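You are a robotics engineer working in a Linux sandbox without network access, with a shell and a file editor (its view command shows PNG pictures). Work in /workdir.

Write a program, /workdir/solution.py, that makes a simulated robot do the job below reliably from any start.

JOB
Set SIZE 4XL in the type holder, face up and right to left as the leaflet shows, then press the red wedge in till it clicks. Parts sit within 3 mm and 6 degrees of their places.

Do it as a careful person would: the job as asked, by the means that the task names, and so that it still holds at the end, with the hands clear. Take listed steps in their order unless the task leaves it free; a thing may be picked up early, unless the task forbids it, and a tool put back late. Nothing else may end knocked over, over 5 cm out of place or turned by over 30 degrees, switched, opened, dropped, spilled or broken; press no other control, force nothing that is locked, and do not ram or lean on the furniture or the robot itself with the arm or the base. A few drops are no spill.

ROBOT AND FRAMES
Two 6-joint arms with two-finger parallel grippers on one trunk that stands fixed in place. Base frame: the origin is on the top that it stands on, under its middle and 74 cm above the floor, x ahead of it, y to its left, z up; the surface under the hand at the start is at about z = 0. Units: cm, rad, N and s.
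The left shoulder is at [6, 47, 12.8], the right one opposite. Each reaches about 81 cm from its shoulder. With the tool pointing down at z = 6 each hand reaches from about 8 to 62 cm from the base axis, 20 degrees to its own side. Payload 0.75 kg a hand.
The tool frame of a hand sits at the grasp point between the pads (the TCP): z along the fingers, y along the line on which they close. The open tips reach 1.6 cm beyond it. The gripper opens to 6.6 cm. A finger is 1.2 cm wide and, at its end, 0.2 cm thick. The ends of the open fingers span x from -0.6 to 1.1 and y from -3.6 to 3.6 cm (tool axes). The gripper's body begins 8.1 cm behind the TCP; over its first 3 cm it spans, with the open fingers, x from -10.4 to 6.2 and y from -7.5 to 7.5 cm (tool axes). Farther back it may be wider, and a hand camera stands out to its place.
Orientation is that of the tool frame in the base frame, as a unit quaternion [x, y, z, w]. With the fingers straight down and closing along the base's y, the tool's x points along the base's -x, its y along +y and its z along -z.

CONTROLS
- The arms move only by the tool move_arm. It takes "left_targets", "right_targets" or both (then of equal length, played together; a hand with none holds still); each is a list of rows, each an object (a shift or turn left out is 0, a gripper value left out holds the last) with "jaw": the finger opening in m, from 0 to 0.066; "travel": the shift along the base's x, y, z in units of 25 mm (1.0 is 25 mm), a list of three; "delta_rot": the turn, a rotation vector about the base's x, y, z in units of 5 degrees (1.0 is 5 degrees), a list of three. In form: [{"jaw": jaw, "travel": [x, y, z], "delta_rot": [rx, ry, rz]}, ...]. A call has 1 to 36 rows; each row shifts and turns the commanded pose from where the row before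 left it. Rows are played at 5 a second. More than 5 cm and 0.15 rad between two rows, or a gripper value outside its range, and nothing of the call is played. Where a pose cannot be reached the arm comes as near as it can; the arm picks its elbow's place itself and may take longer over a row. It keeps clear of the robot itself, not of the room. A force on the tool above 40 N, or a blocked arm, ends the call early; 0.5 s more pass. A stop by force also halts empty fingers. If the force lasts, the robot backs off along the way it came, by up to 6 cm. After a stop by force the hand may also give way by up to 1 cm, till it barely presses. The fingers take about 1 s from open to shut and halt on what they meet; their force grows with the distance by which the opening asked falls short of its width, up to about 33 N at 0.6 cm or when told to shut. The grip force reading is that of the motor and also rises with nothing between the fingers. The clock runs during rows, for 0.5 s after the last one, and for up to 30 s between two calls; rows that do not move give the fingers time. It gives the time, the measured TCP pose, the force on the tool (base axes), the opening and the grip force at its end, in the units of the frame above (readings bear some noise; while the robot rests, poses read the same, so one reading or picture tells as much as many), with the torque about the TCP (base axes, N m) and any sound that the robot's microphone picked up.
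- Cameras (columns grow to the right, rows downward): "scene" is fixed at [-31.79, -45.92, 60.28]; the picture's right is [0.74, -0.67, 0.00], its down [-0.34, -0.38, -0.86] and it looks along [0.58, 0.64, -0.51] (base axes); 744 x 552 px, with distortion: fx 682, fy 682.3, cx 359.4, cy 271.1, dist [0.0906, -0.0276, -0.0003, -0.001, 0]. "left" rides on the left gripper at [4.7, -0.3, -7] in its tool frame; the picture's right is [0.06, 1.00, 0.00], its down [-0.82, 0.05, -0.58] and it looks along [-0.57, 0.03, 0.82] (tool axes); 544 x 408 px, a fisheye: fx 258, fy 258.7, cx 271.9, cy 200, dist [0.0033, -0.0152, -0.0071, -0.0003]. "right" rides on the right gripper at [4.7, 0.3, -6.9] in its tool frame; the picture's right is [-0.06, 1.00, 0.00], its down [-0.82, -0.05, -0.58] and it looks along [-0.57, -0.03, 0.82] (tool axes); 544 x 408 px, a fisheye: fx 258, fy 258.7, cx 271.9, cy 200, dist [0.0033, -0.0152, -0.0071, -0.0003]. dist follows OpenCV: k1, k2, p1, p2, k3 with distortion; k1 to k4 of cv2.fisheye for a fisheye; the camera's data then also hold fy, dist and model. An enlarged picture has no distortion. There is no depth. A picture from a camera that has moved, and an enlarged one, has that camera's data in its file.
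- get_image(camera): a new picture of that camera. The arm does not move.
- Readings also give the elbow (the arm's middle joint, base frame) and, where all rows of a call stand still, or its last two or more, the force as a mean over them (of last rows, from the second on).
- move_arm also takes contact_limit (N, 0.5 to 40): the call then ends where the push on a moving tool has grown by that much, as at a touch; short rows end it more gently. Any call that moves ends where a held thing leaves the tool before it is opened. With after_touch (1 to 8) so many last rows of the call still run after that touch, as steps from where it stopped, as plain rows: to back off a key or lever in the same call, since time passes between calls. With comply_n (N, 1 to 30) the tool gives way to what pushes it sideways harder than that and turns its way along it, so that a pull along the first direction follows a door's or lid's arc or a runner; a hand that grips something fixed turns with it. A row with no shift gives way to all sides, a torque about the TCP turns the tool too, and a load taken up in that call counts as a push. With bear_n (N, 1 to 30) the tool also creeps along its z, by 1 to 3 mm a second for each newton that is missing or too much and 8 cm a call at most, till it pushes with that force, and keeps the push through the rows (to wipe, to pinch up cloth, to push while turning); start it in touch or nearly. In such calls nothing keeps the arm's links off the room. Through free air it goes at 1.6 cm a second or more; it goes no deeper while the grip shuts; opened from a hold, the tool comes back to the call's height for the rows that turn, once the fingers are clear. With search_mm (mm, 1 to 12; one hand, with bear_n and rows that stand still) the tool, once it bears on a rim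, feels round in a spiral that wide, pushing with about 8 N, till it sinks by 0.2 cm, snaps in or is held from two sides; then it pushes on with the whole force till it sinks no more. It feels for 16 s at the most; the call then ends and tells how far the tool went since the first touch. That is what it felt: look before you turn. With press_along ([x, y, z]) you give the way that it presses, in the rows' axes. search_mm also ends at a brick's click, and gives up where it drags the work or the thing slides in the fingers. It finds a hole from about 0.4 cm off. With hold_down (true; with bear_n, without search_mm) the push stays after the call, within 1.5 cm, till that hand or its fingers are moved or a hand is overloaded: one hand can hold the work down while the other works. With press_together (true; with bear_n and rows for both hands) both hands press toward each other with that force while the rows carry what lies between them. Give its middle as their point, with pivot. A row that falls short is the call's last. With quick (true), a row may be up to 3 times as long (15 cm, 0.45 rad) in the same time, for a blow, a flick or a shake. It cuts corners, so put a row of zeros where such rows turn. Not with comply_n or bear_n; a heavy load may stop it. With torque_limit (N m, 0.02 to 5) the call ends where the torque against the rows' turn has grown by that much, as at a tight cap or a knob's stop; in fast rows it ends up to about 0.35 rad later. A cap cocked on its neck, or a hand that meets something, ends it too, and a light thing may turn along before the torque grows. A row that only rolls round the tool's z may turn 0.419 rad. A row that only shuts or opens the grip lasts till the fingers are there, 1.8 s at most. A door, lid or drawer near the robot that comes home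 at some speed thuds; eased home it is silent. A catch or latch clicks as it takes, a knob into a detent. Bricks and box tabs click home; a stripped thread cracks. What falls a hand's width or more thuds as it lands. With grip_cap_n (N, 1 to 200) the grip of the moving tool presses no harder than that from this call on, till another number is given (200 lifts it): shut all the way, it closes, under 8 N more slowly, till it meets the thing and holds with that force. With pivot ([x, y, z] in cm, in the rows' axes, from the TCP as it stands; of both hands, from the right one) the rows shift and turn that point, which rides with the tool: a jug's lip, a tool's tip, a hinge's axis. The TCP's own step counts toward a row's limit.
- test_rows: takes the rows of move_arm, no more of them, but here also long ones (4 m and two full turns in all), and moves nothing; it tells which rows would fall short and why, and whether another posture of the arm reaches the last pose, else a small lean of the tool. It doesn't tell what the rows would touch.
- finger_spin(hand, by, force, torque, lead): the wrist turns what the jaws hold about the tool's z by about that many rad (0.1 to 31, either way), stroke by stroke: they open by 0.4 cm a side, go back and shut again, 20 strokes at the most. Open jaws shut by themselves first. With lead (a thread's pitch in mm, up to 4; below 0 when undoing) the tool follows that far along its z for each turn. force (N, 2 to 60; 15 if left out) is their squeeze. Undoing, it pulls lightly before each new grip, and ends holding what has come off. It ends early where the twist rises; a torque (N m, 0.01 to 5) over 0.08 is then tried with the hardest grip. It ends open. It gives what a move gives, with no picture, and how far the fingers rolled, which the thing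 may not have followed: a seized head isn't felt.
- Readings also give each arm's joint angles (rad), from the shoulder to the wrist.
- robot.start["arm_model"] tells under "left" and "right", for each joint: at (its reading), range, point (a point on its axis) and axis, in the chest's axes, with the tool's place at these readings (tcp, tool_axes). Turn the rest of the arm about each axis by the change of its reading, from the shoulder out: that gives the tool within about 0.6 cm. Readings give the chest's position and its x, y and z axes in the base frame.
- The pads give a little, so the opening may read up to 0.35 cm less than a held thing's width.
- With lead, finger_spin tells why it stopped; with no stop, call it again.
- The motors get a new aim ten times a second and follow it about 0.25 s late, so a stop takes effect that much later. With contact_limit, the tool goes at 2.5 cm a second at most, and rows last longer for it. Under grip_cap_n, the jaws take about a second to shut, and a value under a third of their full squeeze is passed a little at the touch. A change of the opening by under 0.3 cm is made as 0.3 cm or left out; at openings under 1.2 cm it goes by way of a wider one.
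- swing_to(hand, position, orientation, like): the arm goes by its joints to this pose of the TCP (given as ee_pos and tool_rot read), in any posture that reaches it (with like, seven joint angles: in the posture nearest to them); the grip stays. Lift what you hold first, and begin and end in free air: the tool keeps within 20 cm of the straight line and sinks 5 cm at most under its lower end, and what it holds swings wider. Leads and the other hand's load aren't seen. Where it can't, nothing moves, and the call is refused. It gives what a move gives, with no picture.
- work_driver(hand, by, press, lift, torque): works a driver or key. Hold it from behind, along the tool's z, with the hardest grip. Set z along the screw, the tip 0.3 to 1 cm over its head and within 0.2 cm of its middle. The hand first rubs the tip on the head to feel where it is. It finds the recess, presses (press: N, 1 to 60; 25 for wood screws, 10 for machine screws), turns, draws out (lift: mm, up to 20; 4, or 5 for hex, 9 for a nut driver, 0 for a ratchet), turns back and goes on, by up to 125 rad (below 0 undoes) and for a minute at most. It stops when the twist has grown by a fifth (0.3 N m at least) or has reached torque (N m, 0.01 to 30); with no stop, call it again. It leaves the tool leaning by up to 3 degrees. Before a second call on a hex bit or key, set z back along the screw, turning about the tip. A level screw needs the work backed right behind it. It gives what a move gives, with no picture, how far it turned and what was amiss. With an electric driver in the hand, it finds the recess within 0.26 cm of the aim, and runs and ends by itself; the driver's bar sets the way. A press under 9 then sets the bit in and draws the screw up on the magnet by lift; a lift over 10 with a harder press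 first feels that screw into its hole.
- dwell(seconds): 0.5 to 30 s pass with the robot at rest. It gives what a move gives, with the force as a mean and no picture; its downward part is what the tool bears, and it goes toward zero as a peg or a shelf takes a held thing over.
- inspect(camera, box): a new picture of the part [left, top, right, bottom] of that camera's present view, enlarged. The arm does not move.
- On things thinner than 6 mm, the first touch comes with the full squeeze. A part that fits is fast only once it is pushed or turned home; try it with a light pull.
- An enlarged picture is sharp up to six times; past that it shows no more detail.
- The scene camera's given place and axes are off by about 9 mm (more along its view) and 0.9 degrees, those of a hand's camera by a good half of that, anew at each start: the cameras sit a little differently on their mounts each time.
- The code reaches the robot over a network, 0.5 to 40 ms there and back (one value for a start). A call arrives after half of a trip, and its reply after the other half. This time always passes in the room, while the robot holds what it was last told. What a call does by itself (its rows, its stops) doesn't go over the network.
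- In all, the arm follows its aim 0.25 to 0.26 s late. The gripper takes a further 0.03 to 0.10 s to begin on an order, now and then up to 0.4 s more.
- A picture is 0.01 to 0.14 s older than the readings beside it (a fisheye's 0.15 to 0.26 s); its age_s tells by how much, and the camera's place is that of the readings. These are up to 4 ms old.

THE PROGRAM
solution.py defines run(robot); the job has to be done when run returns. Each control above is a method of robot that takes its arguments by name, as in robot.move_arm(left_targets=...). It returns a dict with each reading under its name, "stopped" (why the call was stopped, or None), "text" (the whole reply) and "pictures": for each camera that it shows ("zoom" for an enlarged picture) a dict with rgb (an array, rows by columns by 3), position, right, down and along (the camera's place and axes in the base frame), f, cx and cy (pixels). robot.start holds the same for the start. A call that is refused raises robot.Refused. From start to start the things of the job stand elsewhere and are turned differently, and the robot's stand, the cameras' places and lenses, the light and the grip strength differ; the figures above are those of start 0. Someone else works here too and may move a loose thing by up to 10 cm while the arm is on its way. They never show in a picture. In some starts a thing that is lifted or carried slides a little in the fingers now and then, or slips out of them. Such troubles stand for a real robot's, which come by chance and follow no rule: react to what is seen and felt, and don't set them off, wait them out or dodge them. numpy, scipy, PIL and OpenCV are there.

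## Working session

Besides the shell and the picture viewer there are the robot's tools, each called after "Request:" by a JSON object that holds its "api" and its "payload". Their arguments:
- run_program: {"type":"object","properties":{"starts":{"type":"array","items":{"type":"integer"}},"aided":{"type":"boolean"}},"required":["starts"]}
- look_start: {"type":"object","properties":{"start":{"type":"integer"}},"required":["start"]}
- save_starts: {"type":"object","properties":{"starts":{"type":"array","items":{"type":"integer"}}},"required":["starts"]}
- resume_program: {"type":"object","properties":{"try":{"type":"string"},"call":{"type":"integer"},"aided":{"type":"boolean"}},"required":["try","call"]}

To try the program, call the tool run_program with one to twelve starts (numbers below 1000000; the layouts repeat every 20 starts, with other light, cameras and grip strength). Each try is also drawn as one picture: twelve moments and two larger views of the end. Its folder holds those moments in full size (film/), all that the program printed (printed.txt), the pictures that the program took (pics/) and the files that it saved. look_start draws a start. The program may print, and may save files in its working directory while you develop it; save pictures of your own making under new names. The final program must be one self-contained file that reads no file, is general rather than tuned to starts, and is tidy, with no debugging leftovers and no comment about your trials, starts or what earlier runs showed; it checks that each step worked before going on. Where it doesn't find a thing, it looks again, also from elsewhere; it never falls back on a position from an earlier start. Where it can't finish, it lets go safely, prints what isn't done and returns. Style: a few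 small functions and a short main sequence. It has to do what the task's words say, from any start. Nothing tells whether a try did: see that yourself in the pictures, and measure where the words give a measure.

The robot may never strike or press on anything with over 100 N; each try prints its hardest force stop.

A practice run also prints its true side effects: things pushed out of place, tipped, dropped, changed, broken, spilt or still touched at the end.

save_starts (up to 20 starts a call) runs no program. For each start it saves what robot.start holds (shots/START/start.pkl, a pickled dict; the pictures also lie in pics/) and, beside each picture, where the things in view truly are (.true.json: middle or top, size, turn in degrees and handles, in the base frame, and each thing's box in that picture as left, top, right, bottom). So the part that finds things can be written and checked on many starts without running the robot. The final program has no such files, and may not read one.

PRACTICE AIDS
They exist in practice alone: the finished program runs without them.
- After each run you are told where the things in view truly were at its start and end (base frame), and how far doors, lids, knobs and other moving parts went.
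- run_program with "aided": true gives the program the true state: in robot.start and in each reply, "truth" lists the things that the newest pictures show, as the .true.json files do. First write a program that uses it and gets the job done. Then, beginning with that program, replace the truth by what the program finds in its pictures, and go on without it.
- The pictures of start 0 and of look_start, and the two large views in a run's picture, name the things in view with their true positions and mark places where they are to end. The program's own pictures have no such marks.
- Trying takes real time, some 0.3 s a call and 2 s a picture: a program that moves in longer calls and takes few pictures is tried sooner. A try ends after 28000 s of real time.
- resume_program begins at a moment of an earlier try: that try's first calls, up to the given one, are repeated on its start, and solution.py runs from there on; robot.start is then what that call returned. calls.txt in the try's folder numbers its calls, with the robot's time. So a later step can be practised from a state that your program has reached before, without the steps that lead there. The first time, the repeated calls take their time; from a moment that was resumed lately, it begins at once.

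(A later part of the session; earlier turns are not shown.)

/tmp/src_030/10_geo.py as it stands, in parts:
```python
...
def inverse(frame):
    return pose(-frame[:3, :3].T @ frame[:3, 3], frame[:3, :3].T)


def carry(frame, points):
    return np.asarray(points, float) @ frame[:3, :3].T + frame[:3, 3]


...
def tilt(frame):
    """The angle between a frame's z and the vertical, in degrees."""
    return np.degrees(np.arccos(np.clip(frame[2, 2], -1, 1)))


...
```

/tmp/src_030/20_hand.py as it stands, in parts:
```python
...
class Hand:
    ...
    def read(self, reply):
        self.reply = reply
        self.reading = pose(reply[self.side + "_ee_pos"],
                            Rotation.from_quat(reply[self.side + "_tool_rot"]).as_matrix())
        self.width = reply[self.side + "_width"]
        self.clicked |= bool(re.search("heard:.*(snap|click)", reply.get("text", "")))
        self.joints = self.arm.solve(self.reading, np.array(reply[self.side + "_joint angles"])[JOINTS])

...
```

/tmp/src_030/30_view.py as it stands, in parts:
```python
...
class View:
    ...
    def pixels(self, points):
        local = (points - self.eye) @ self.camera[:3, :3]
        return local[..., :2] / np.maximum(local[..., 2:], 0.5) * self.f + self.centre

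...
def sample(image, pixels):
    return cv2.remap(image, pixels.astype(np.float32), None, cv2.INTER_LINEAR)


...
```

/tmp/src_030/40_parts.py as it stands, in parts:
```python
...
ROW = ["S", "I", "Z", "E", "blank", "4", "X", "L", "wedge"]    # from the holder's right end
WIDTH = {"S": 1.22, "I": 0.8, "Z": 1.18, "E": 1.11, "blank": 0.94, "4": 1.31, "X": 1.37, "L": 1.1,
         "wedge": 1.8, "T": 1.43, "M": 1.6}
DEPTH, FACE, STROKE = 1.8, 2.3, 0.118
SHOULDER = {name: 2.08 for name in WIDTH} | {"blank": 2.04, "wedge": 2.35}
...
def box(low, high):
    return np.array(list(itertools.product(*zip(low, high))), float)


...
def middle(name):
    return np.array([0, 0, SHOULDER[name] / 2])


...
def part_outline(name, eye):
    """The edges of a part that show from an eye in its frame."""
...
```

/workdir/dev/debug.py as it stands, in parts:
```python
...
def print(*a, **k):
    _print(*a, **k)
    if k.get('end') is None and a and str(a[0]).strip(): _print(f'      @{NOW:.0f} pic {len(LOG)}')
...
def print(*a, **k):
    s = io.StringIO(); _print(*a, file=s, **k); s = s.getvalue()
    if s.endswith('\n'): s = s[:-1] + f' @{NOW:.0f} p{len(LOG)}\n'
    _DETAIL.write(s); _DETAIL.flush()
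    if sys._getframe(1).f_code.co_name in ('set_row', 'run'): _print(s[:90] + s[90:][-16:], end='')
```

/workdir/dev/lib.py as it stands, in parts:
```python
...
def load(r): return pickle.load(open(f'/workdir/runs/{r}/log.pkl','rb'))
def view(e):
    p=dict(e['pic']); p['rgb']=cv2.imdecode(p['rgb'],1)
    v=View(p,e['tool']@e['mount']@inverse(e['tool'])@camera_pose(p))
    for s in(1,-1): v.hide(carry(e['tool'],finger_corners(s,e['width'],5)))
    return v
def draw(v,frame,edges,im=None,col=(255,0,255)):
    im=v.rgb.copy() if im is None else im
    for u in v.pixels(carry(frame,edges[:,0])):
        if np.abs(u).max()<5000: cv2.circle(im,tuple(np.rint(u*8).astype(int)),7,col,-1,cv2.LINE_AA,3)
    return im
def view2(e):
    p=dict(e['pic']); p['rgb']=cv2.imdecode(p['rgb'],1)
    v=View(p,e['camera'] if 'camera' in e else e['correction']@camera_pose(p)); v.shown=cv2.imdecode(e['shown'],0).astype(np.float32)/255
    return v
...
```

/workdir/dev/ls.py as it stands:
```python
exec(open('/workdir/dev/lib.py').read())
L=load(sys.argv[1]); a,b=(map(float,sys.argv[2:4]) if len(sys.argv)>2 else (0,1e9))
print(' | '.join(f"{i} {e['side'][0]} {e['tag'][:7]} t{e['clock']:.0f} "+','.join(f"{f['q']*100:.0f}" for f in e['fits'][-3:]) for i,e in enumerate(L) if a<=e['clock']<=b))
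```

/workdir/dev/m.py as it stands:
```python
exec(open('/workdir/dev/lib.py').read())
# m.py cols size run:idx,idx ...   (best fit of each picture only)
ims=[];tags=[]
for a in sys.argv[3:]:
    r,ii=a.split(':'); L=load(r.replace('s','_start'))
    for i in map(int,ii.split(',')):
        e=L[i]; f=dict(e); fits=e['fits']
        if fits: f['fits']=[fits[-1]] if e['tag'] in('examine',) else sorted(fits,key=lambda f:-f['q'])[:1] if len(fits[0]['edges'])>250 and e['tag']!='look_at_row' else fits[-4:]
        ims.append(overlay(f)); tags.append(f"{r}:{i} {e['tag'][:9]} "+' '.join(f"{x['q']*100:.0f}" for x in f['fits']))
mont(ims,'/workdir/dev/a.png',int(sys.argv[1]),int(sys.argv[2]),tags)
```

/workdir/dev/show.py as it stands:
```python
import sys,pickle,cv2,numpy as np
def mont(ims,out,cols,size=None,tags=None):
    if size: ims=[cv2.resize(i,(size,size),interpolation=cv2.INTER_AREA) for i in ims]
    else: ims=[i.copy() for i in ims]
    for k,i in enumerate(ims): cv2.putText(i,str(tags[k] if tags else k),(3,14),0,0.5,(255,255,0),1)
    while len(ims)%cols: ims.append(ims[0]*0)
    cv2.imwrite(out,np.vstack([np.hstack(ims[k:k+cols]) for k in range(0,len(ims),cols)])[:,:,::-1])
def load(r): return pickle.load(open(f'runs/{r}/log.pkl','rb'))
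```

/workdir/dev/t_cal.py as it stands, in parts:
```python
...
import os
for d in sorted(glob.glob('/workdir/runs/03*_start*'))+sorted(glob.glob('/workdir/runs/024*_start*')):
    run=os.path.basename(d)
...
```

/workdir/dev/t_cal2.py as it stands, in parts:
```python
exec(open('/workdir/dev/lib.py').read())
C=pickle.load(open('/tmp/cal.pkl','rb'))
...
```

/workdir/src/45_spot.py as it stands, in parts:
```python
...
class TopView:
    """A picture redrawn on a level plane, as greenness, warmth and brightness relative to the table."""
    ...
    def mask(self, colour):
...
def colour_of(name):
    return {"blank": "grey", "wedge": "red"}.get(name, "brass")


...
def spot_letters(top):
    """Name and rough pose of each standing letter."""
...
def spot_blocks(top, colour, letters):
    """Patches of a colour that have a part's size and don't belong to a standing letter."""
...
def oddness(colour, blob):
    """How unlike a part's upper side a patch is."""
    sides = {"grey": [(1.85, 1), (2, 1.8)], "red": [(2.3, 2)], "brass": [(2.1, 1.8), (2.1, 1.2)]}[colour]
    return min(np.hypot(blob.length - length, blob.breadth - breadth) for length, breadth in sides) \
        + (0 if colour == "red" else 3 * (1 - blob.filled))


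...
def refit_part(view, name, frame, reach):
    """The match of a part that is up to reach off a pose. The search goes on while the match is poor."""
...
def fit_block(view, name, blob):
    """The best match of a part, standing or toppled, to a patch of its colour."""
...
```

View /workdir/dev/a.png

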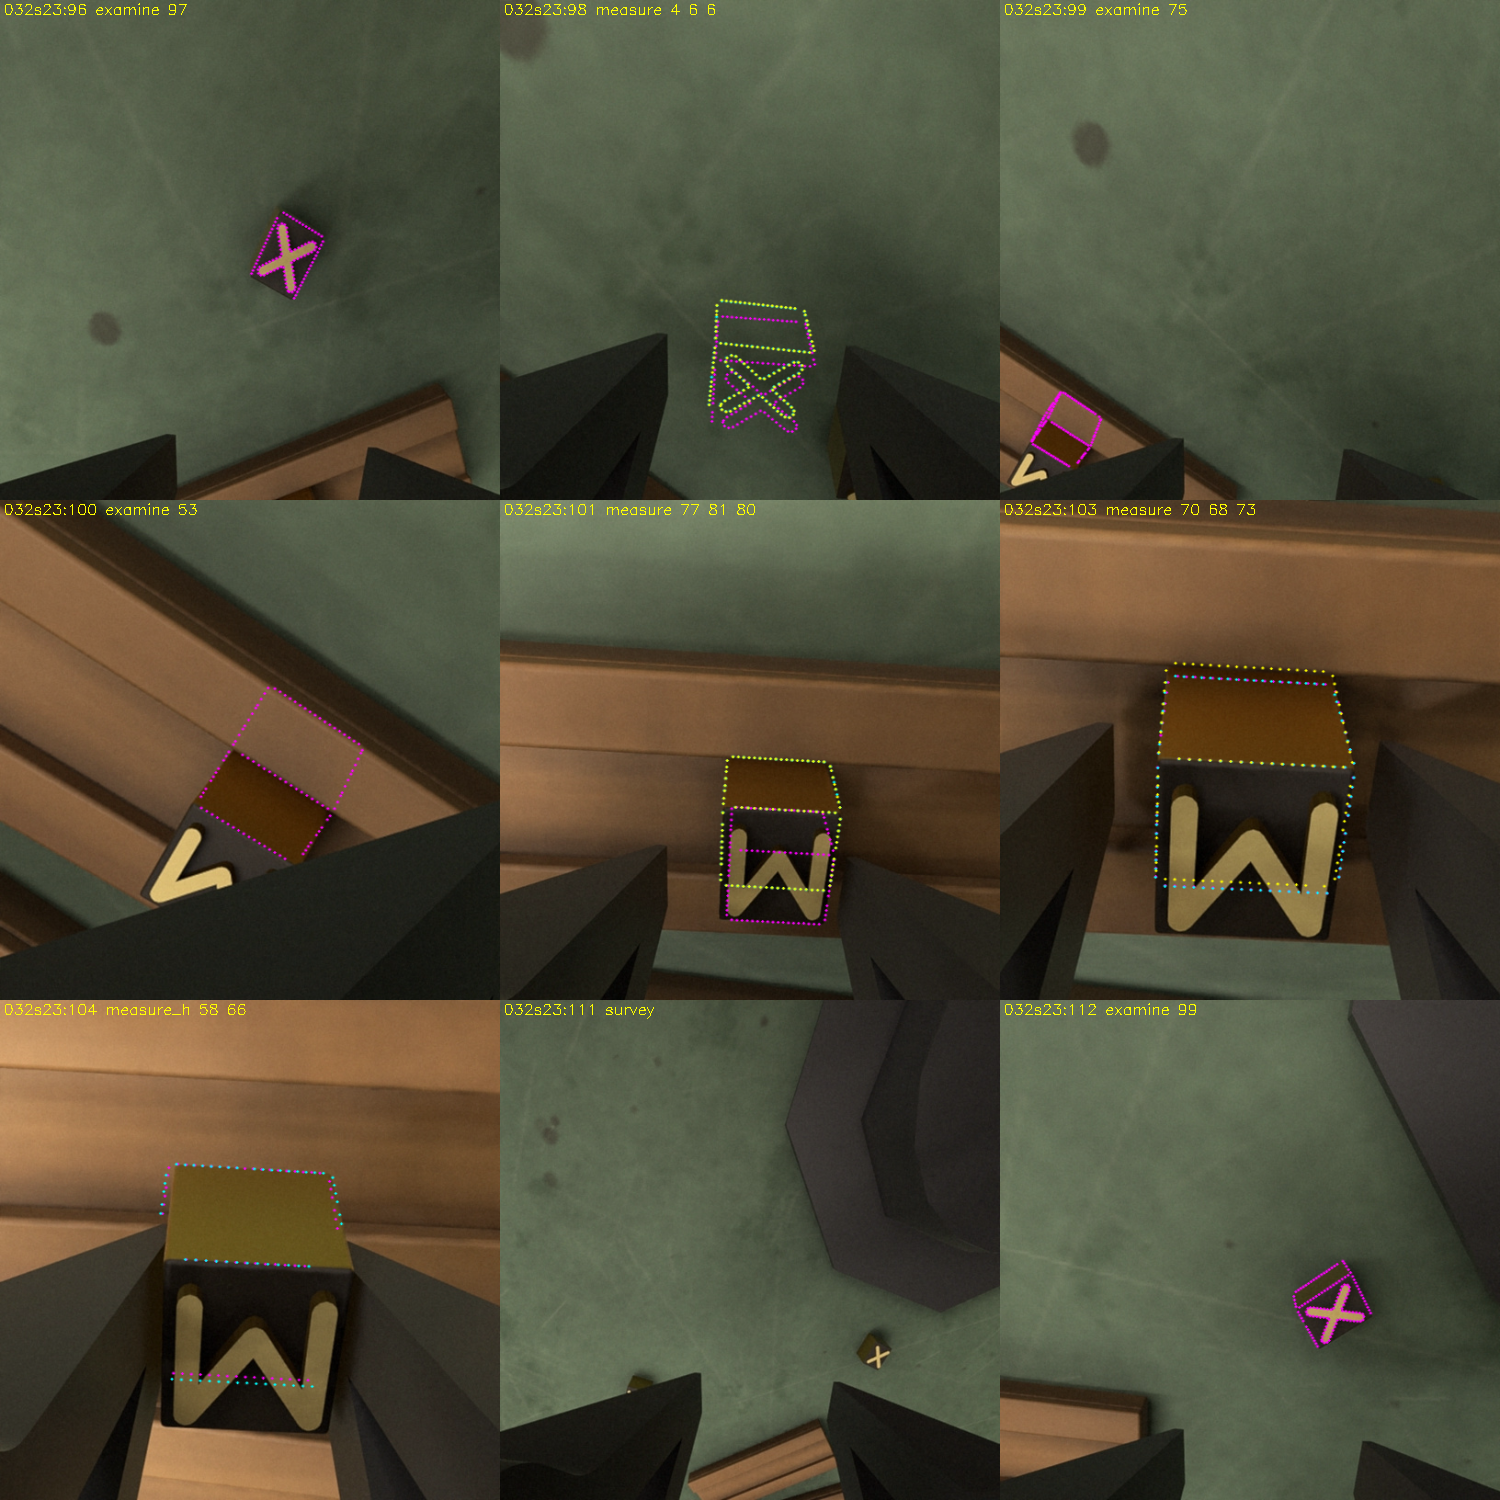

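```bash
cd /workdir; export OMP_NUM_THREADS=1; python dev/ls.py 032_start19 660 1010; sed -n '18,40p' runs/032_start19/detail.txt | cut -c1-330; echo; python dev/ls.py 032_start33 660 1010;  sed -n '17,40p' runs/032_start33/detail.txt | cut -c1-530
```

```text
124 r measure t675 86 | 125 r pick t675  | 126 r measure t686 90 | 127 r measure t690 95 | 128 r measure t693 94 | 129 r measure t696 80 | 130 l examine t713 78,80,78 | 131 l examine t713 42,92,86 | 132 l examine t713 67,70 | 133 l measure t732 76,76,78 | 134 l measure t747 71,73,72 | 135 l measure t749 71,70,70 | 136 l measure t753 74,74 | 137 l survey t758  | 138 l measure t768 69,69 | 139 l examine t785 74,74,82 | 140 l examine t785 72,57 | 141 l measure t806 65,65,66 | 142 l measure t810 74,73,73 | 143 l measure t812 66,67,73 | 144 l examine t830 80,80,80 | 145 l examine t830 75,64 | 146 r examine t849 73,72,73 | 147 r examine t849 63,55 | 148 r measure t867 78,80,84 | 149 r measure t876 77,78,77 | 150 r measure t878 75,76,75 | 151 r measure t881 66,66 | 152 r survey t893  | 153 r measure t901 73,73 | 154 l examine t926 90,89 | 155 l examine t926  | 156 l measure t936 96 | 157 l pick t936  | 158 l measure t948 88 | 159 l measure t953 80,82,80 | 160 l measure t956 79,79,79 | 161 l measure t960 84 | 162 l holder_ t966 96,95 | 163 l holder_ t970 85 | 164 l measure t970 82 | 165 l holder_ t976 82 | 166 l measure t976 85 | 167 l look_at t1000 100,96,93
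 miss [ 0.23  0.01 -0.08]
wedge right steps 0 tip [-0.    0.17  1.67] z [ 0.  0. -1.] cam 1.0wedge: stopped in row 5 (right hand): the held thing left the tool; the commanded pose is now the measured one @698 p130
 miss [ 0.13 -0.1   0.03]
wedge left steps 2 tip [ 0.17 -0.01  1.36] z [-1.    0.    0.07] cam -0.0 put down @783 p139
 miss [-0.03 -0.29 -0.07]wedge: stopped in row 6 (left hand): the held thing left the tool; the commanded pose is now the measured one @816 p144
 miss [-0.01  0.1  -0.05]
wedge right steps 1 tip [0.01 0.24 1.25] z [-0.   -0.76 -0.65] cam 1.0 put down @912 p154
 miss [-0.02  0.13 -0.1 ]
wedge left steps 0 tip [ 0.   -0.14  1.65] z [-0.  0. -1.] cam 1.0 H0.96 s85 s82 [ 0.   -0.04 -0.15] slid [-0.16  0.    1.06] down [-0.05 -0.12  0.04] slid [-0.07 -0.05  0.05] down [-0.08 -0.05  0.06] H0.97 S100 0.01 I100 0.03 Z99 0.01 E100 0.03 497 0.05 X100 0.05 L96 0.11 w93 [ 0.03 -0.12 -0.18] @1000 p168
The row is set and the wedge has clicked. @1010 p168

121 l examine t671 90,90 | 122 l examine t671  | 123 r examine t684 90,93 | 124 r examine t684  | 125 r measure t692 85,85,83 | 126 r pick t692  | 127 r measure t695 88 | 128 r measure t697 89 | 129 r measure t700 88 | 130 r measure t703 94 | 131 r holder_ t710 98,94 | 132 r holder_ t715 86 | 133 r measure t715 71,77 | 134 r holder_ t722 82 | 135 r measure t722 77,76 | 136 r measure t761 23,34,48 | 137 r survey t770  | 138 r measure t780 33,42,51 | 139 r examine t798 95,95 | 140 r examine t798  | 141 r measure t811 85 | 142 r pick t811  | 143 r measure t823 86 | 144 r measure t826 87 | 145 r measure t828 93 | 146 r measure t831 91 | 147 r holder_ t841 98,98 | 148 r holder_ t846 86 | 149 r measure t846 77,78 | 150 r holder_ t850 83 | 151 r measure t850 79 | 152 r look_at t871 100,96,100
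 miss [-0.09  0.1   0.05]
wedge right steps 0 tip [ 0.01 -0.06  1.61] z [-0.  0. -1.] cam 1.0 H0.98 s86 s82 [-0.01  0.07 -0.04] down [ 0.07 -0.03  0.12] slid [ 0.06 -0.04  0.12] down [ 0.06 -0.04  0.13] no click [ 0.07  0.15 -0.02] no click [ 0.08  0.67 -0.59] no click [ 0.06  0.65 -0.58]wedge: it did not click @758 p136

wedge right steps 1 tip [ 0.01 -0.17  1.62] z [ 0.   -0.24 -0.97] cam 1.0 put down @796 p139
 miss [-0.01  0.03  0.02]
wedge right steps 0 tip [0.   0.08 1.55] z [-0. -0. -1.] cam 1.0 H0.98 s86 s83 [-0.08 -0.04 -0.07] down [ 0.06 -0.01  0.14] slid [ 0.05 -0.01  0.14] down [ 0.05 -0.01  0.15] H0.98 S100 -0.04 I100 -0.03 Z99 -0.02 E100 -0.01 497 0.01 X100 0.05 L96 0.05 w100 -0.01 @871 p153
The row is set and the wedge has clicked. @883 p153
```

```bash
cd /workdir; export OMP_NUM_THREADS=1; python dev/m.py 4 400 032s19:129,130,132,136,139,143,144,151 032s33:130,135,136,138; grep -n "" runs/032_start33/calls.txt | awk -F'[ :]+' '{print}' | grep -E " 7[2-6][0-9]\.[0-9]" | cut -c1-200 | head -30
```

```text
461:461 721.5 s move_arm
462:462 721.6 s inspect
463:463 721.9 s inspect
464:464 725.2 s move_arm
465:465 728.3 s move_arm
466:466 729.4 s move_arm
467:467 732.6 s move_arm
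468:468 735.7 s move_arm
469:469 738.8 s move_arm
470:470 740.1 s move_arm
471:471 743.3 s move_arm
472:472 746.4 s move_arm
473:473 749.5 s move_arm
474:474 750.8 s move_arm
475:475 754.0 s move_arm
476:476 757.1 s move_arm
477:477 758.4 s move_arm
478:478 759.3 s move_arm
479:479 761.2 s move_arm
480:480 762.2 s move_arm
481:481 763.1 s move_arm
482:482 763.1 s inspect
483:483 765.2 s move_arm
484:484 767.4 s move_arm
485:485 768.7 s move_arm
486:486 769.6 s move_arm
487:487 769.7 s inspect
```

View /workdir/dev/a.png

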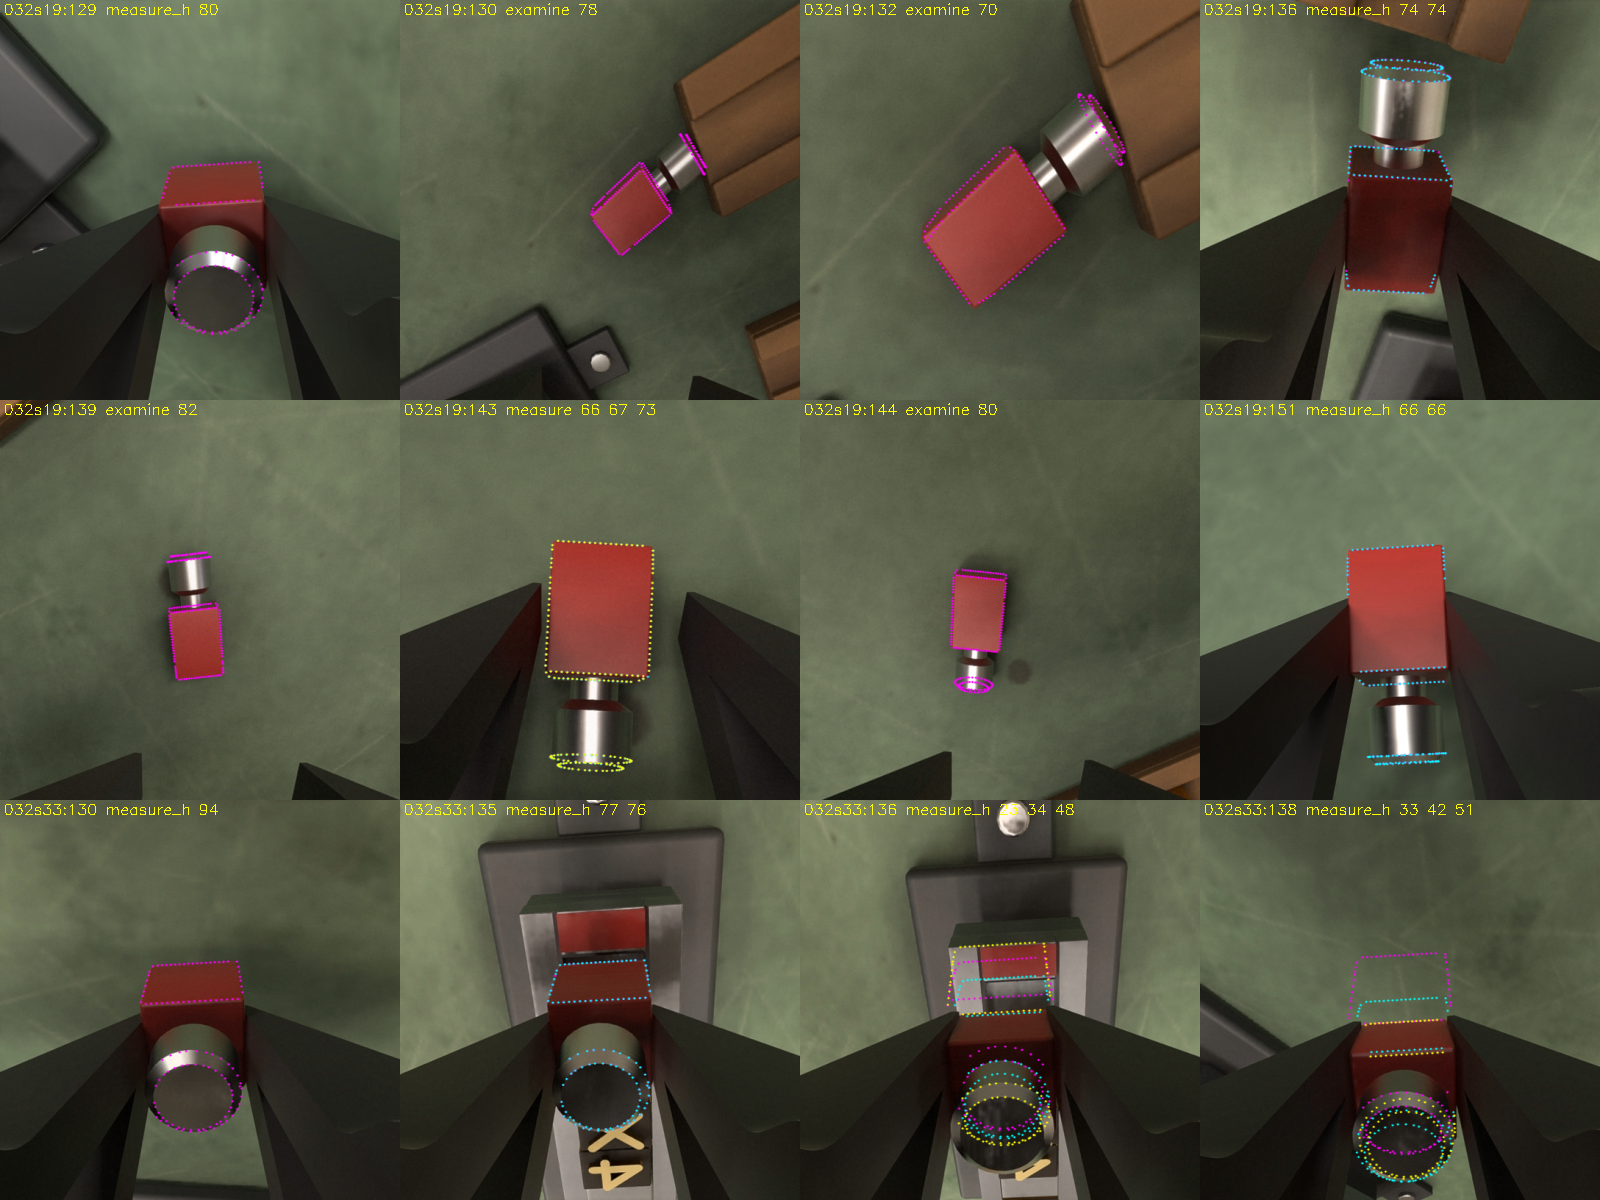

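```bash
cd /workdir; export OMP_NUM_THREADS=1; cat > dev/t_false.py <<'E'
exec(open('/workdir/dev/lib.py').read())
import os
R=[]
def topshare(top,name,frame):
    up=np.argmax(np.abs(frame[2,:3])); size=np.array([DEPTH,WIDTH[name],SHOULDER[name]])/2
    P=box(-.6*size,.6*size); P=np.r_[P,P/2]; P[:,up]=size[up]*np.sign(frame[2,up]); P=carry(frame,P+middle(name))
    e=top.view.eye; P=e+(P-e)*((top.origin[2]-e[2])/(P[:,2:]-e[2]))
    px=(P-top.origin)[:,:2]*top.SCALE
    return sample((top.mask(colour_of(name))&top.shown).astype(np.float32),px[None]).mean()
for d in sorted(glob.glob('/workdir/runs/03*_start*'))+sorted(glob.glob('/workdir/runs/024*_start*')):
    run=os.path.basename(d); L=load(run)
    for i,e in enumerate(L):
        if e['tag']=='examine' and not(L[i-1]['tag']=='examine' and abs(L[i-1]['clock']-e['clock'])<.01):
            v=view2(e); top=TopView(v,e['point'][2]); letters=list(spot_letters(top))
            want=ROW[len(e['row'])] if len(e['row'])<9 else 'wedge'
            for name in ('I','X','blank','wedge'):
                for blob in spot_blocks(top,colour_of(name),letters):
                    m=refit_part(v,name,fit_block(v,name,blob).frame,.75)
                    if m.share>.62:
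                        off=np.linalg.norm((carry(m.frame,middle(name))-e['point'])[:2])
                        R.append((run,i,name,m.frame,m.share))
                        print(run[1:].replace('_start','s'),i,'want',want,'as',name,f'q{m.share*100:.0f} tilt{tilt(m.frame):.0f} z{carry(m.frame,middle(name))[2]:.1f} off{off:.1f} top{topshare(top,name,m.frame):.2f} odd{oddness(colour_of(name),blob):.1f}',flush=True)
pickle.dump(R,open('/tmp/false.pkl','wb'))
E
time timeout 570 python dev/t_false.py > /tmp/false.txt; wc -l /tmp/false.txt; awk '!($4==$6 && $8 ~ /tilt[0-9]$/ && $11 ~ /top(1|0.[89])/)' /tmp/false.txt
```

```text
212 /tmp/false.txt
30s1 56 want E as blank q96 tilt1 z0.3 off7.0 top1.00 odd0.3
30s1 68 want blank as I q74 tilt110 z-0.1 off6.1 top0.50 odd1.4
30s1 68 want blank as X q67 tilt163 z-0.8 off6.4 top0.88 odd1.4
30s1 118 want wedge as wedge q94 tilt1 z1.1 off2.1 top0.11 odd1.4
30s1 119 want wedge as blank q74 tilt85 z-0.5 off4.4 top0.88 odd1.0
30s1 119 want wedge as wedge q76 tilt101 z3.9 off3.3 top0.50 odd1.0
30s1 124 want wedge as wedge q71 tilt86 z5.5 off0.6 top0.38 odd1.3
30s1 130 want wedge as blank q73 tilt87 z0.0 off10.3 top1.00 odd1.5
30s1 130 want wedge as wedge q90 tilt2 z1.1 off1.1 top0.25 odd1.0
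30s1 132 want wedge as wedge q91 tilt5 z0.7 off1.2 top0.25 odd1.2
30s17 55 want E as blank q89 tilt5 z0.1 off10.1 top0.62 odd1.3
30s17 126 want wedge as blank q95 tilt84 z0.0 off7.7 top0.55 odd0.7
30s17 126 want wedge as wedge q90 tilt0 z0.8 off0.5 top0.23 odd0.5
30s18 41 want Z as blank q98 tilt93 z2.0 off6.4 top0.77 odd0.7
30s18 71 want blank as blank q83 tilt86 z1.3 off3.9 top0.75 odd1.1
30s18 87 want blank as blank q69 tilt92 z2.1 off3.5 top0.88 odd1.0
30s18 144 want wedge as blank q85 tilt82 z0.5 off0.7 top0.70 odd1.1
30s18 144 want wedge as wedge q92 tilt1 z0.6 off0.6 top0.25 odd0.5
30s8 33 want I as I q98 tilt74 z0.5 off1.5 top1.00 odd0.6
30s8 33 want I as X q82 tilt172 z4.0 off1.4 top0.92 odd0.6
30s8 33 want I as wedge q95 tilt1 z1.1 off6.5 top0.25 odd1.2
30s8 41 want I as I q97 tilt90 z0.1 off0.2 top1.00 odd0.4
30s8 41 want I as I q65 tilt100 z-0.1 off10.9 top0.50 odd1.2
30s8 41 want I as X q98 tilt92 z-0.3 off0.1 top1.00 odd0.4
30s8 41 want I as X q66 tilt102 z-0.3 off11.0 top0.52 odd1.2
30s8 43 want I as I q99 tilt88 z0.3 off1.1 top1.00 odd0.4
30s8 43 want I as X q98 tilt90 z-0.0 off1.1 top1.00 odd0.4
30s8 51 want I as I q100 tilt85 z0.2 off0.3 top1.00 odd0.3
30s8 51 want I as X q100 tilt83 z-0.1 off0.3 top1.00 odd0.3
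30s8 76 want Z as I q68 tilt114 z0.7 off9.0 top0.50 odd1.1
30s8 76 want Z as X q65 tilt169 z-1.5 off10.2 top1.00 odd1.1
30s8 76 want Z as blank q96 tilt82 z2.7 off5.5 top0.75 odd0.8
30s8 78 want Z as I q78 tilt115 z0.7 off8.9 top0.38 odd1.4
30s8 78 want Z as X q76 tilt83 z-0.0 off9.4 top0.57 odd1.4
30s8 90 want E as blank q100 tilt5 z0.1 off4.7 top1.00 odd0.3
30s8 109 want blank as blank q70 tilt92 z0.2 off5.5 top1.00 odd2.1
30s8 114 want blank as blank q100 tilt89 z3.1 off1.0 top0.95 odd0.3
30s8 136 want 4 as blank q82 tilt91 z6.2 off6.2 top0.88 odd1.8
30s8 187 want wedge as blank q84 tilt77 z-0.5 off8.4 top1.00 odd0.8
30s8 187 want wedge as wedge q89 tilt1 z0.8 off2.5 top0.25 odd0.5
31s10 30 want I as blank q82 tilt1 z0.4 off7.3 top1.00 odd0.3
31s10 54 want E as blank q97 tilt2 z0.2 off3.9 top1.00 odd0.3
31s10 115 want wedge as wedge q98 tilt1 z0.7 off0.7 top0.25 odd1.2
31s11 32 want I as blank q98 tilt13 z0.1 off4.8 top1.00 odd0.3
31s11 32 want I as blank q99 tilt90 z2.0 off3.6 top1.00 odd0.4
31s11 32 want I as blank q84 tilt90 z4.5 off5.8 top0.88 odd1.4
31s11 32 want I as blank q63 tilt85 z1.2 off6.1 top0.88 odd1.7
31s11 87 want 4 as I q67 tilt72 z0.0 off8.7 top0.50 odd1.2
31s11 87 want 4 as X q77 tilt108 z-0.3 off9.0 top0.50 odd1.2
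31s11 124 want wedge as wedge q94 tilt1 z0.7 off1.1 top0.25 odd1.2
31s2 42 want Z as blank q67 tilt96 z-0.4 off6.7 top1.00 odd2.2
31s2 121 want wedge as blank q76 tilt98 z-0.3 off1.8 top0.75 odd1.2
31s2 121 want wedge as wedge q92 tilt1 z0.4 off1.5 top0.25 odd0.5
31s4 29 want I as blank q89 tilt2 z0.6 off4.2 top1.00 odd0.3
31s4 65 want blank as I q80 tilt174 z4.1 off5.5 top0.75 odd1.0
31s4 65 want blank as X q75 tilt81 z-1.4 off8.5 top0.99 odd1.0
31s4 65 want blank as blank q78 tilt91 z1.9 off6.5 top0.50 odd0.5
31s4 122 want wedge as wedge q82 tilt6 z0.9 off3.1 top0.12 odd0.5
31s7 41 want Z as blank q86 tilt91 z1.9 off9.1 top0.77 odd0.9
31s7 74 want blank as wedge q89 tilt0 z0.6 off1.3 top0.25 odd1.2
31s7 77 want blank as blank q81 tilt88 z3.3 off4.5 top1.00 odd0.6
31s7 77 want blank as blank q100 tilt91 z2.7 off1.6 top0.78 odd0.3
31s7 80 want blank as blank q100 tilt89 z2.5 off0.3 top0.63 odd0.9
31s7 84 want blank as blank q100 tilt83 z1.7 off1.3 top0.63 odd0.9
31s7 87 want blank as blank q97 tilt97 z2.4 off3.2 top0.85 odd0.2
31s7 92 want blank as blank q80 tilt86 z1.0 off5.0 top0.50 odd0.6
31s7 92 want blank as blank q99 tilt92 z2.6 off0.8 top0.81 odd0.3
31s7 160 want wedge as wedge q88 tilt2 z0.4 off0.9 top0.25 odd0.5
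31s9 30 want I as blank q91 tilt83 z2.9 off4.8 top1.00 odd0.4
31s9 32 want I as blank q99 tilt97 z2.2 off5.3 top0.91 odd0.5
31s9 32 want I as wedge q70 tilt95 z0.3 off7.6 top0.50 odd1.0
31s9 56 want E as blank q95 tilt1 z0.6 off7.5 top0.88 odd0.9
31s9 128 want wedge as blank q90 tilt80 z2.4 off4.7 top0.38 odd1.4
31s9 128 want wedge as wedge q85 tilt0 z0.9 off1.0 top0.25 odd0.5
32s19 41 want Z as blank q86 tilt81 z1.9 off5.3 top0.76 odd0.4
32s19 44 want Z as blank q74 tilt2 z1.6 off6.2 top1.00 odd1.0
32s19 44 want Z as blank q90 tilt85 z2.2 off7.4 top0.50 odd0.5
32s19 44 want Z as blank q100 tilt93 z2.6 off5.2 top1.00 odd0.2
32s19 56 want E as blank q97 tilt2 z0.2 off5.4 top1.00 odd0.3
32s19 81 want 4 as blank q94 tilt2 z2.3 off7.6 top0.38 odd1.3
32s19 118 want wedge as blank q89 tilt99 z2.1 off4.2 top0.50 odd1.0
32s19 118 want wedge as wedge q93 tilt1 z0.9 off0.8 top0.25 odd1.2
32s19 121 want wedge as blank q88 tilt85 z-0.3 off10.3 top1.00 odd0.4
32s19 121 want wedge as blank q71 tilt96 z1.9 off6.6 top1.00 odd1.9
32s19 121 want wedge as wedge q90 tilt1 z0.6 off0.8 top0.25 odd0.5
32s19 130 want wedge as blank q93 tilt98 z2.3 off4.4 top0.50 odd1.0
32s19 130 want wedge as wedge q83 tilt91 z0.7 off1.5 top1.00 odd0.6
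32s19 139 want wedge as wedge q82 tilt93 z0.9 off0.3 top1.00 odd0.2
32s19 144 want wedge as wedge q80 tilt92 z0.8 off1.1 top1.00 odd0.6
32s19 146 want wedge as wedge q72 tilt88 z0.5 off1.5 top1.00 odd0.7
32s19 154 want wedge as wedge q89 tilt1 z0.9 off1.0 top0.25 odd0.5
32s23 43 want Z as blank q97 tilt90 z1.7 off6.3 top0.87 odd0.5
32s23 55 want E as blank q95 tilt3 z1.6 off4.4 top1.00 odd0.5
32s23 67 want blank as blank q79 tilt91 z3.1 off6.2 top0.56 odd1.1
32s23 67 want blank as blank q99 tilt94 z2.2 off3.3 top1.00 odd0.3
32s23 99 want X as I q76 tilt114 z0.6 off8.0 top0.50 odd0.8
32s23 99 want X as X q73 tilt170 z-1.5 off9.1 top1.00 odd0.8
32s23 148 want wedge as wedge q89 tilt1 z0.3 off5.1 top0.25 odd0.2
32s23 150 want wedge as wedge q94 tilt0 z0.6 off1.4 top0.25 odd1.2
32s26 41 want Z as blank q91 tilt88 z0.3 off7.0 top0.94 odd0.6
32s26 53 want E as blank q97 tilt0 z0.4 off7.4 top1.00 odd0.6
32s26 65 want blank as blank q75 tilt88 z1.2 off5.8 top1.00 odd1.0
32s26 65 want blank as blank q79 tilt99 z1.0 off5.7 top0.50 odd0.6
32s26 125 want wedge as wedge q95 tilt2 z0.5 off2.1 top0.19 odd0.5
32s33 32 want I as blank q94 tilt93 z3.1 off6.1 top0.88 odd0.8
32s33 32 want I as blank q89 tilt83 z0.3 off7.6 top0.75 odd1.1
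32s33 58 want E as blank q81 tilt1 z1.2 off5.2 top1.00 odd0.3
32s33 70 want blank as blank q97 tilt102 z3.4 off5.3 top0.88 odd0.9
32s33 121 want wedge as wedge q91 tilt2 z1.5 off0.7 top0.25 odd0.4
32s33 123 want wedge as blank q70 tilt72 z0.8 off1.2 top0.75 odd1.2
32s33 123 want wedge as wedge q92 tilt3 z0.8 off1.1 top0.25 odd0.5
32s33 139 want wedge as wedge q95 tilt1 z0.8 off0.4 top0.25 odd1.2
32s34 70 want blank as blank q100 tilt90 z2.3 off0.9 top0.77 odd0.9
32s34 70 want blank as wedge q74 tilt73 z-2.7 off6.4 top0.75 odd1.0
32s34 72 want blank as wedge q68 tilt96 z2.1 off3.6 top0.50 odd1.0
32s34 79 want blank as wedge q87 tilt2 z0.9 off1.4 top0.25 odd0.8
32s34 138 want wedge as wedge q89 tilt2 z1.0 off1.1 top0.25 odd0.3
24s0 29 want I as blank q76 tilt2 z0.4 off4.7 top1.00 odd0.3
24s0 55 want E as blank q86 tilt1 z0.3 off5.8 top1.00 odd0.3
24s0 88 want 4 as I q79 tilt106 z1.7 off6.0 top0.50 odd0.9
24s0 88 want 4 as X q74 tilt73 z1.4 off6.1 top0.50 odd0.9
24s0 90 want 4 as blank q70 tilt89 z3.3 off9.3 top0.50 odd2.3
24s0 131 want wedge as wedge q88 tilt2 z1.0 off0.5 top0.25 odd0.5
24s15 29 want I as blank q85 tilt2 z1.8 off6.5 top0.88 odd0.7
24s15 69 want blank as blank q83 tilt79 z-0.3 off5.3 top1.00 odd2.3
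24s15 69 want blank as blank q77 tilt77 z2.3 off5.5 top0.50 odd1.3
24s15 130 want wedge as wedge q91 tilt1 z0.9 off1.3 top0.25 odd1.1
24s15 136 want wedge as wedge q94 tilt6 z1.2 off0.7 top0.25 odd1.2
24s15 139 want wedge as wedge q94 tilt6 z0.9 off0.7 top0.25 odd1.2
24s5 46 want I as blank q86 tilt89 z0.9 off7.6 top0.82 odd1.3
24s5 73 want E as blank q91 tilt89 z0.4 off5.0 top1.00 odd0.3
24s5 85 want blank as blank q100 tilt92 z-0.5 off1.0 top1.00 odd0.3
24s5 93 want blank as blank q100 tilt92 z-0.0 off0.7 top1.00 odd0.3
24s5 164 want wedge as blank q92 tilt96 z2.2 off2.1 top0.74 odd1.0
24s5 164 want wedge as blank q68 tilt91 z2.4 off5.1 top0.81 odd0.9
24s5 164 want wedge as wedge q93 tilt1 z0.5 off1.1 top0.25 odd0.5
24s5 167 want wedge as blank q79 tilt91 z2.1 off1.1 top0.75 odd1.0
24s5 167 want wedge as blank q96 tilt93 z2.4 off1.2 top0.45 odd1.4
24s5 167 want wedge as blank q73 tilt2 z-1.6 off5.2 top1.00 odd0.8
24s5 167 want wedge as wedge q94 tilt0 z1.3 off1.2 top0.18 odd0.3
24s5 171 want wedge as blank q68 tilt176 z1.1 off5.5 top1.00 odd1.2
24s5 171 want wedge as wedge q98 tilt1 z0.6 off1.3 top0.25 odd0.4
24s5 174 want wedge as blank q80 tilt88 z2.2 off1.2 top0.75 odd1.0
24s5 174 want wedge as blank q85 tilt9 z0.1 off4.4 top0.75 odd0.8
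24s5 174 want wedge as wedge q94 tilt1 z1.2 off1.3 top0.23 odd0.4
24s8 38 want I as I q98 tilt74 z0.5 off1.6 top1.00 odd0.5
24s8 38 want I as X q82 tilt172 z4.0 off1.5 top0.90 odd0.5
24s8 38 want I as wedge q84 tilt0 z0.8 off6.5 top0.25 odd1.3
24s8 38 want I as wedge q65 tilt100 z3.0 off4.0 top0.50 odd1.0
24s8 46 want I as I q100 tilt92 z-0.1 off0.5 top1.00 odd0.4
24s8 46 want I as X q98 tilt94 z-0.4 off0.6 top1.00 odd0.4
24s8 54 want I as I q100 tilt91 z0.0 off0.3 top1.00 odd0.4
24s8 54 want I as X q98 tilt93 z-0.4 off0.3 top1.00 odd0.4
24s8 62 want I as I q91 tilt93 z-0.1 off1.6 top1.00 odd0.4
24s8 62 want I as X q100 tilt89 z-0.4 off1.6 top1.00 odd0.4
24s8 70 want I as I q100 tilt83 z-0.1 off0.4 top1.00 odd0.3
24s8 70 want I as X q100 tilt83 z-0.4 off0.5 top1.00 odd0.3
24s8 78 want I as I q97 tilt90 z0.0 off0.4 top1.00 odd0.4
24s8 78 want I as X q98 tilt92 z-0.3 off0.4 top1.00 odd0.4
24s8 86 want I as I q97 tilt91 z0.4 off3.3 top1.00 odd0.8
24s8 86 want I as X q66 tilt174 z2.9 off3.1 top0.50 odd0.8
24s8 95 want I as I q100 tilt84 z0.3 off0.2 top1.00 odd0.8
24s8 95 want I as X q67 tilt85 z0.5 off0.3 top0.50 odd0.8
24s8 117 want Z as blank q95 tilt83 z2.6 off5.1 top0.80 odd0.1
24s8 133 want E as blank q100 tilt6 z0.2 off5.2 top1.00 odd0.3
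24s8 145 want blank as blank q100 tilt94 z3.2 off0.7 top0.93 odd0.3
24s8 149 want blank as blank q100 tilt92 z2.6 off0.5 top0.79 odd0.2
24s8 155 want blank as blank q99 tilt87 z1.9 off0.2 top0.92 odd0.1
24s8 158 want blank as blank q99 tilt84 z2.8 off0.5 top0.93 odd0.1
24s8 162 want blank as blank q100 tilt92 z2.5 off0.8 top0.88 odd0.2
24s8 168 want blank as blank q100 tilt93 z2.6 off0.2 top0.88 odd0.3
24s8 171 want blank as blank q100 tilt91 z3.1 off0.6 top1.00 odd0.2
24s8 175 want blank as blank q67 tilt8 z2.8 off4.0 top0.60 odd3.0
24s8 175 want blank as blank q100 tilt88 z2.6 off0.7 top0.75 odd0.1
24s8 178 want blank as blank q99 tilt84 z2.8 off0.4 top0.98 odd0.2
24s8 182 want blank as blank q100 tilt93 z2.6 off0.6 top0.75 odd0.3
24s8 188 want blank as blank q100 tilt93 z2.5 off0.0 top0.88 odd0.2
24s8 191 want blank as blank q99 tilt83 z2.8 off0.5 top0.94 odd0.2
24s8 195 want blank as blank q100 tilt88 z2.5 off0.8 top0.75 odd0.1
24s8 198 want blank as blank q99 tilt84 z2.2 off0.4 top0.94 odd0.3
24s8 202 want blank as blank q65 tilt7 z3.2 off3.8 top0.50 odd3.1
24s8 202 want blank as blank q100 tilt88 z2.6 off0.7 top0.75 odd0.3
24s8 208 want blank as blank q100 tilt93 z2.5 off0.1 top0.88 odd0.2
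24s8 213 want blank as blank q99 tilt93 z2.5 off0.0 top0.88 odd0.2
24s8 216 want blank as blank q99 tilt84 z2.2 off0.5 top1.00 odd0.3
real	4m17.807s
user	4m16.676s
sys	0m2.223s
```

```bash
cd /workdir; export OMP_NUM_THREADS=1; cat > dev/t_false2.py <<'E'
exec(open('/workdir/dev/lib.py').read())
R=pickle.load(open('/tmp/false.pkl','rb')); ims=[];tags=[];last=None
for run,i,name,f,q in R:
    if name=='blank' and q>.8 and tilt(f)>60 and not(run=='024_start8' and i>146):
        if run!=last: L=load(run); last=run
        e=L[i]; v=view2(e); im=draw(v,f,part_outline(name,carry(inverse(f),v.eye))[::2])
        c=np.clip(v.pixels(carry(f,middle(name))),110,im.shape[0]-110).astype(int)
        ims.append(im[c[1]-110:c[1]+110,c[0]-110:c[0]+110]); tags.append(f'{run[1:3]}s{run[9:]}:{i} q{q*100:.0f} z{carry(f,middle(name))[2]:.1f}')
print(len(ims)); mont(ims,'/workdir/dev/a.png',8,200,tags)
E
python dev/t_false2.py
```

```text
43
```

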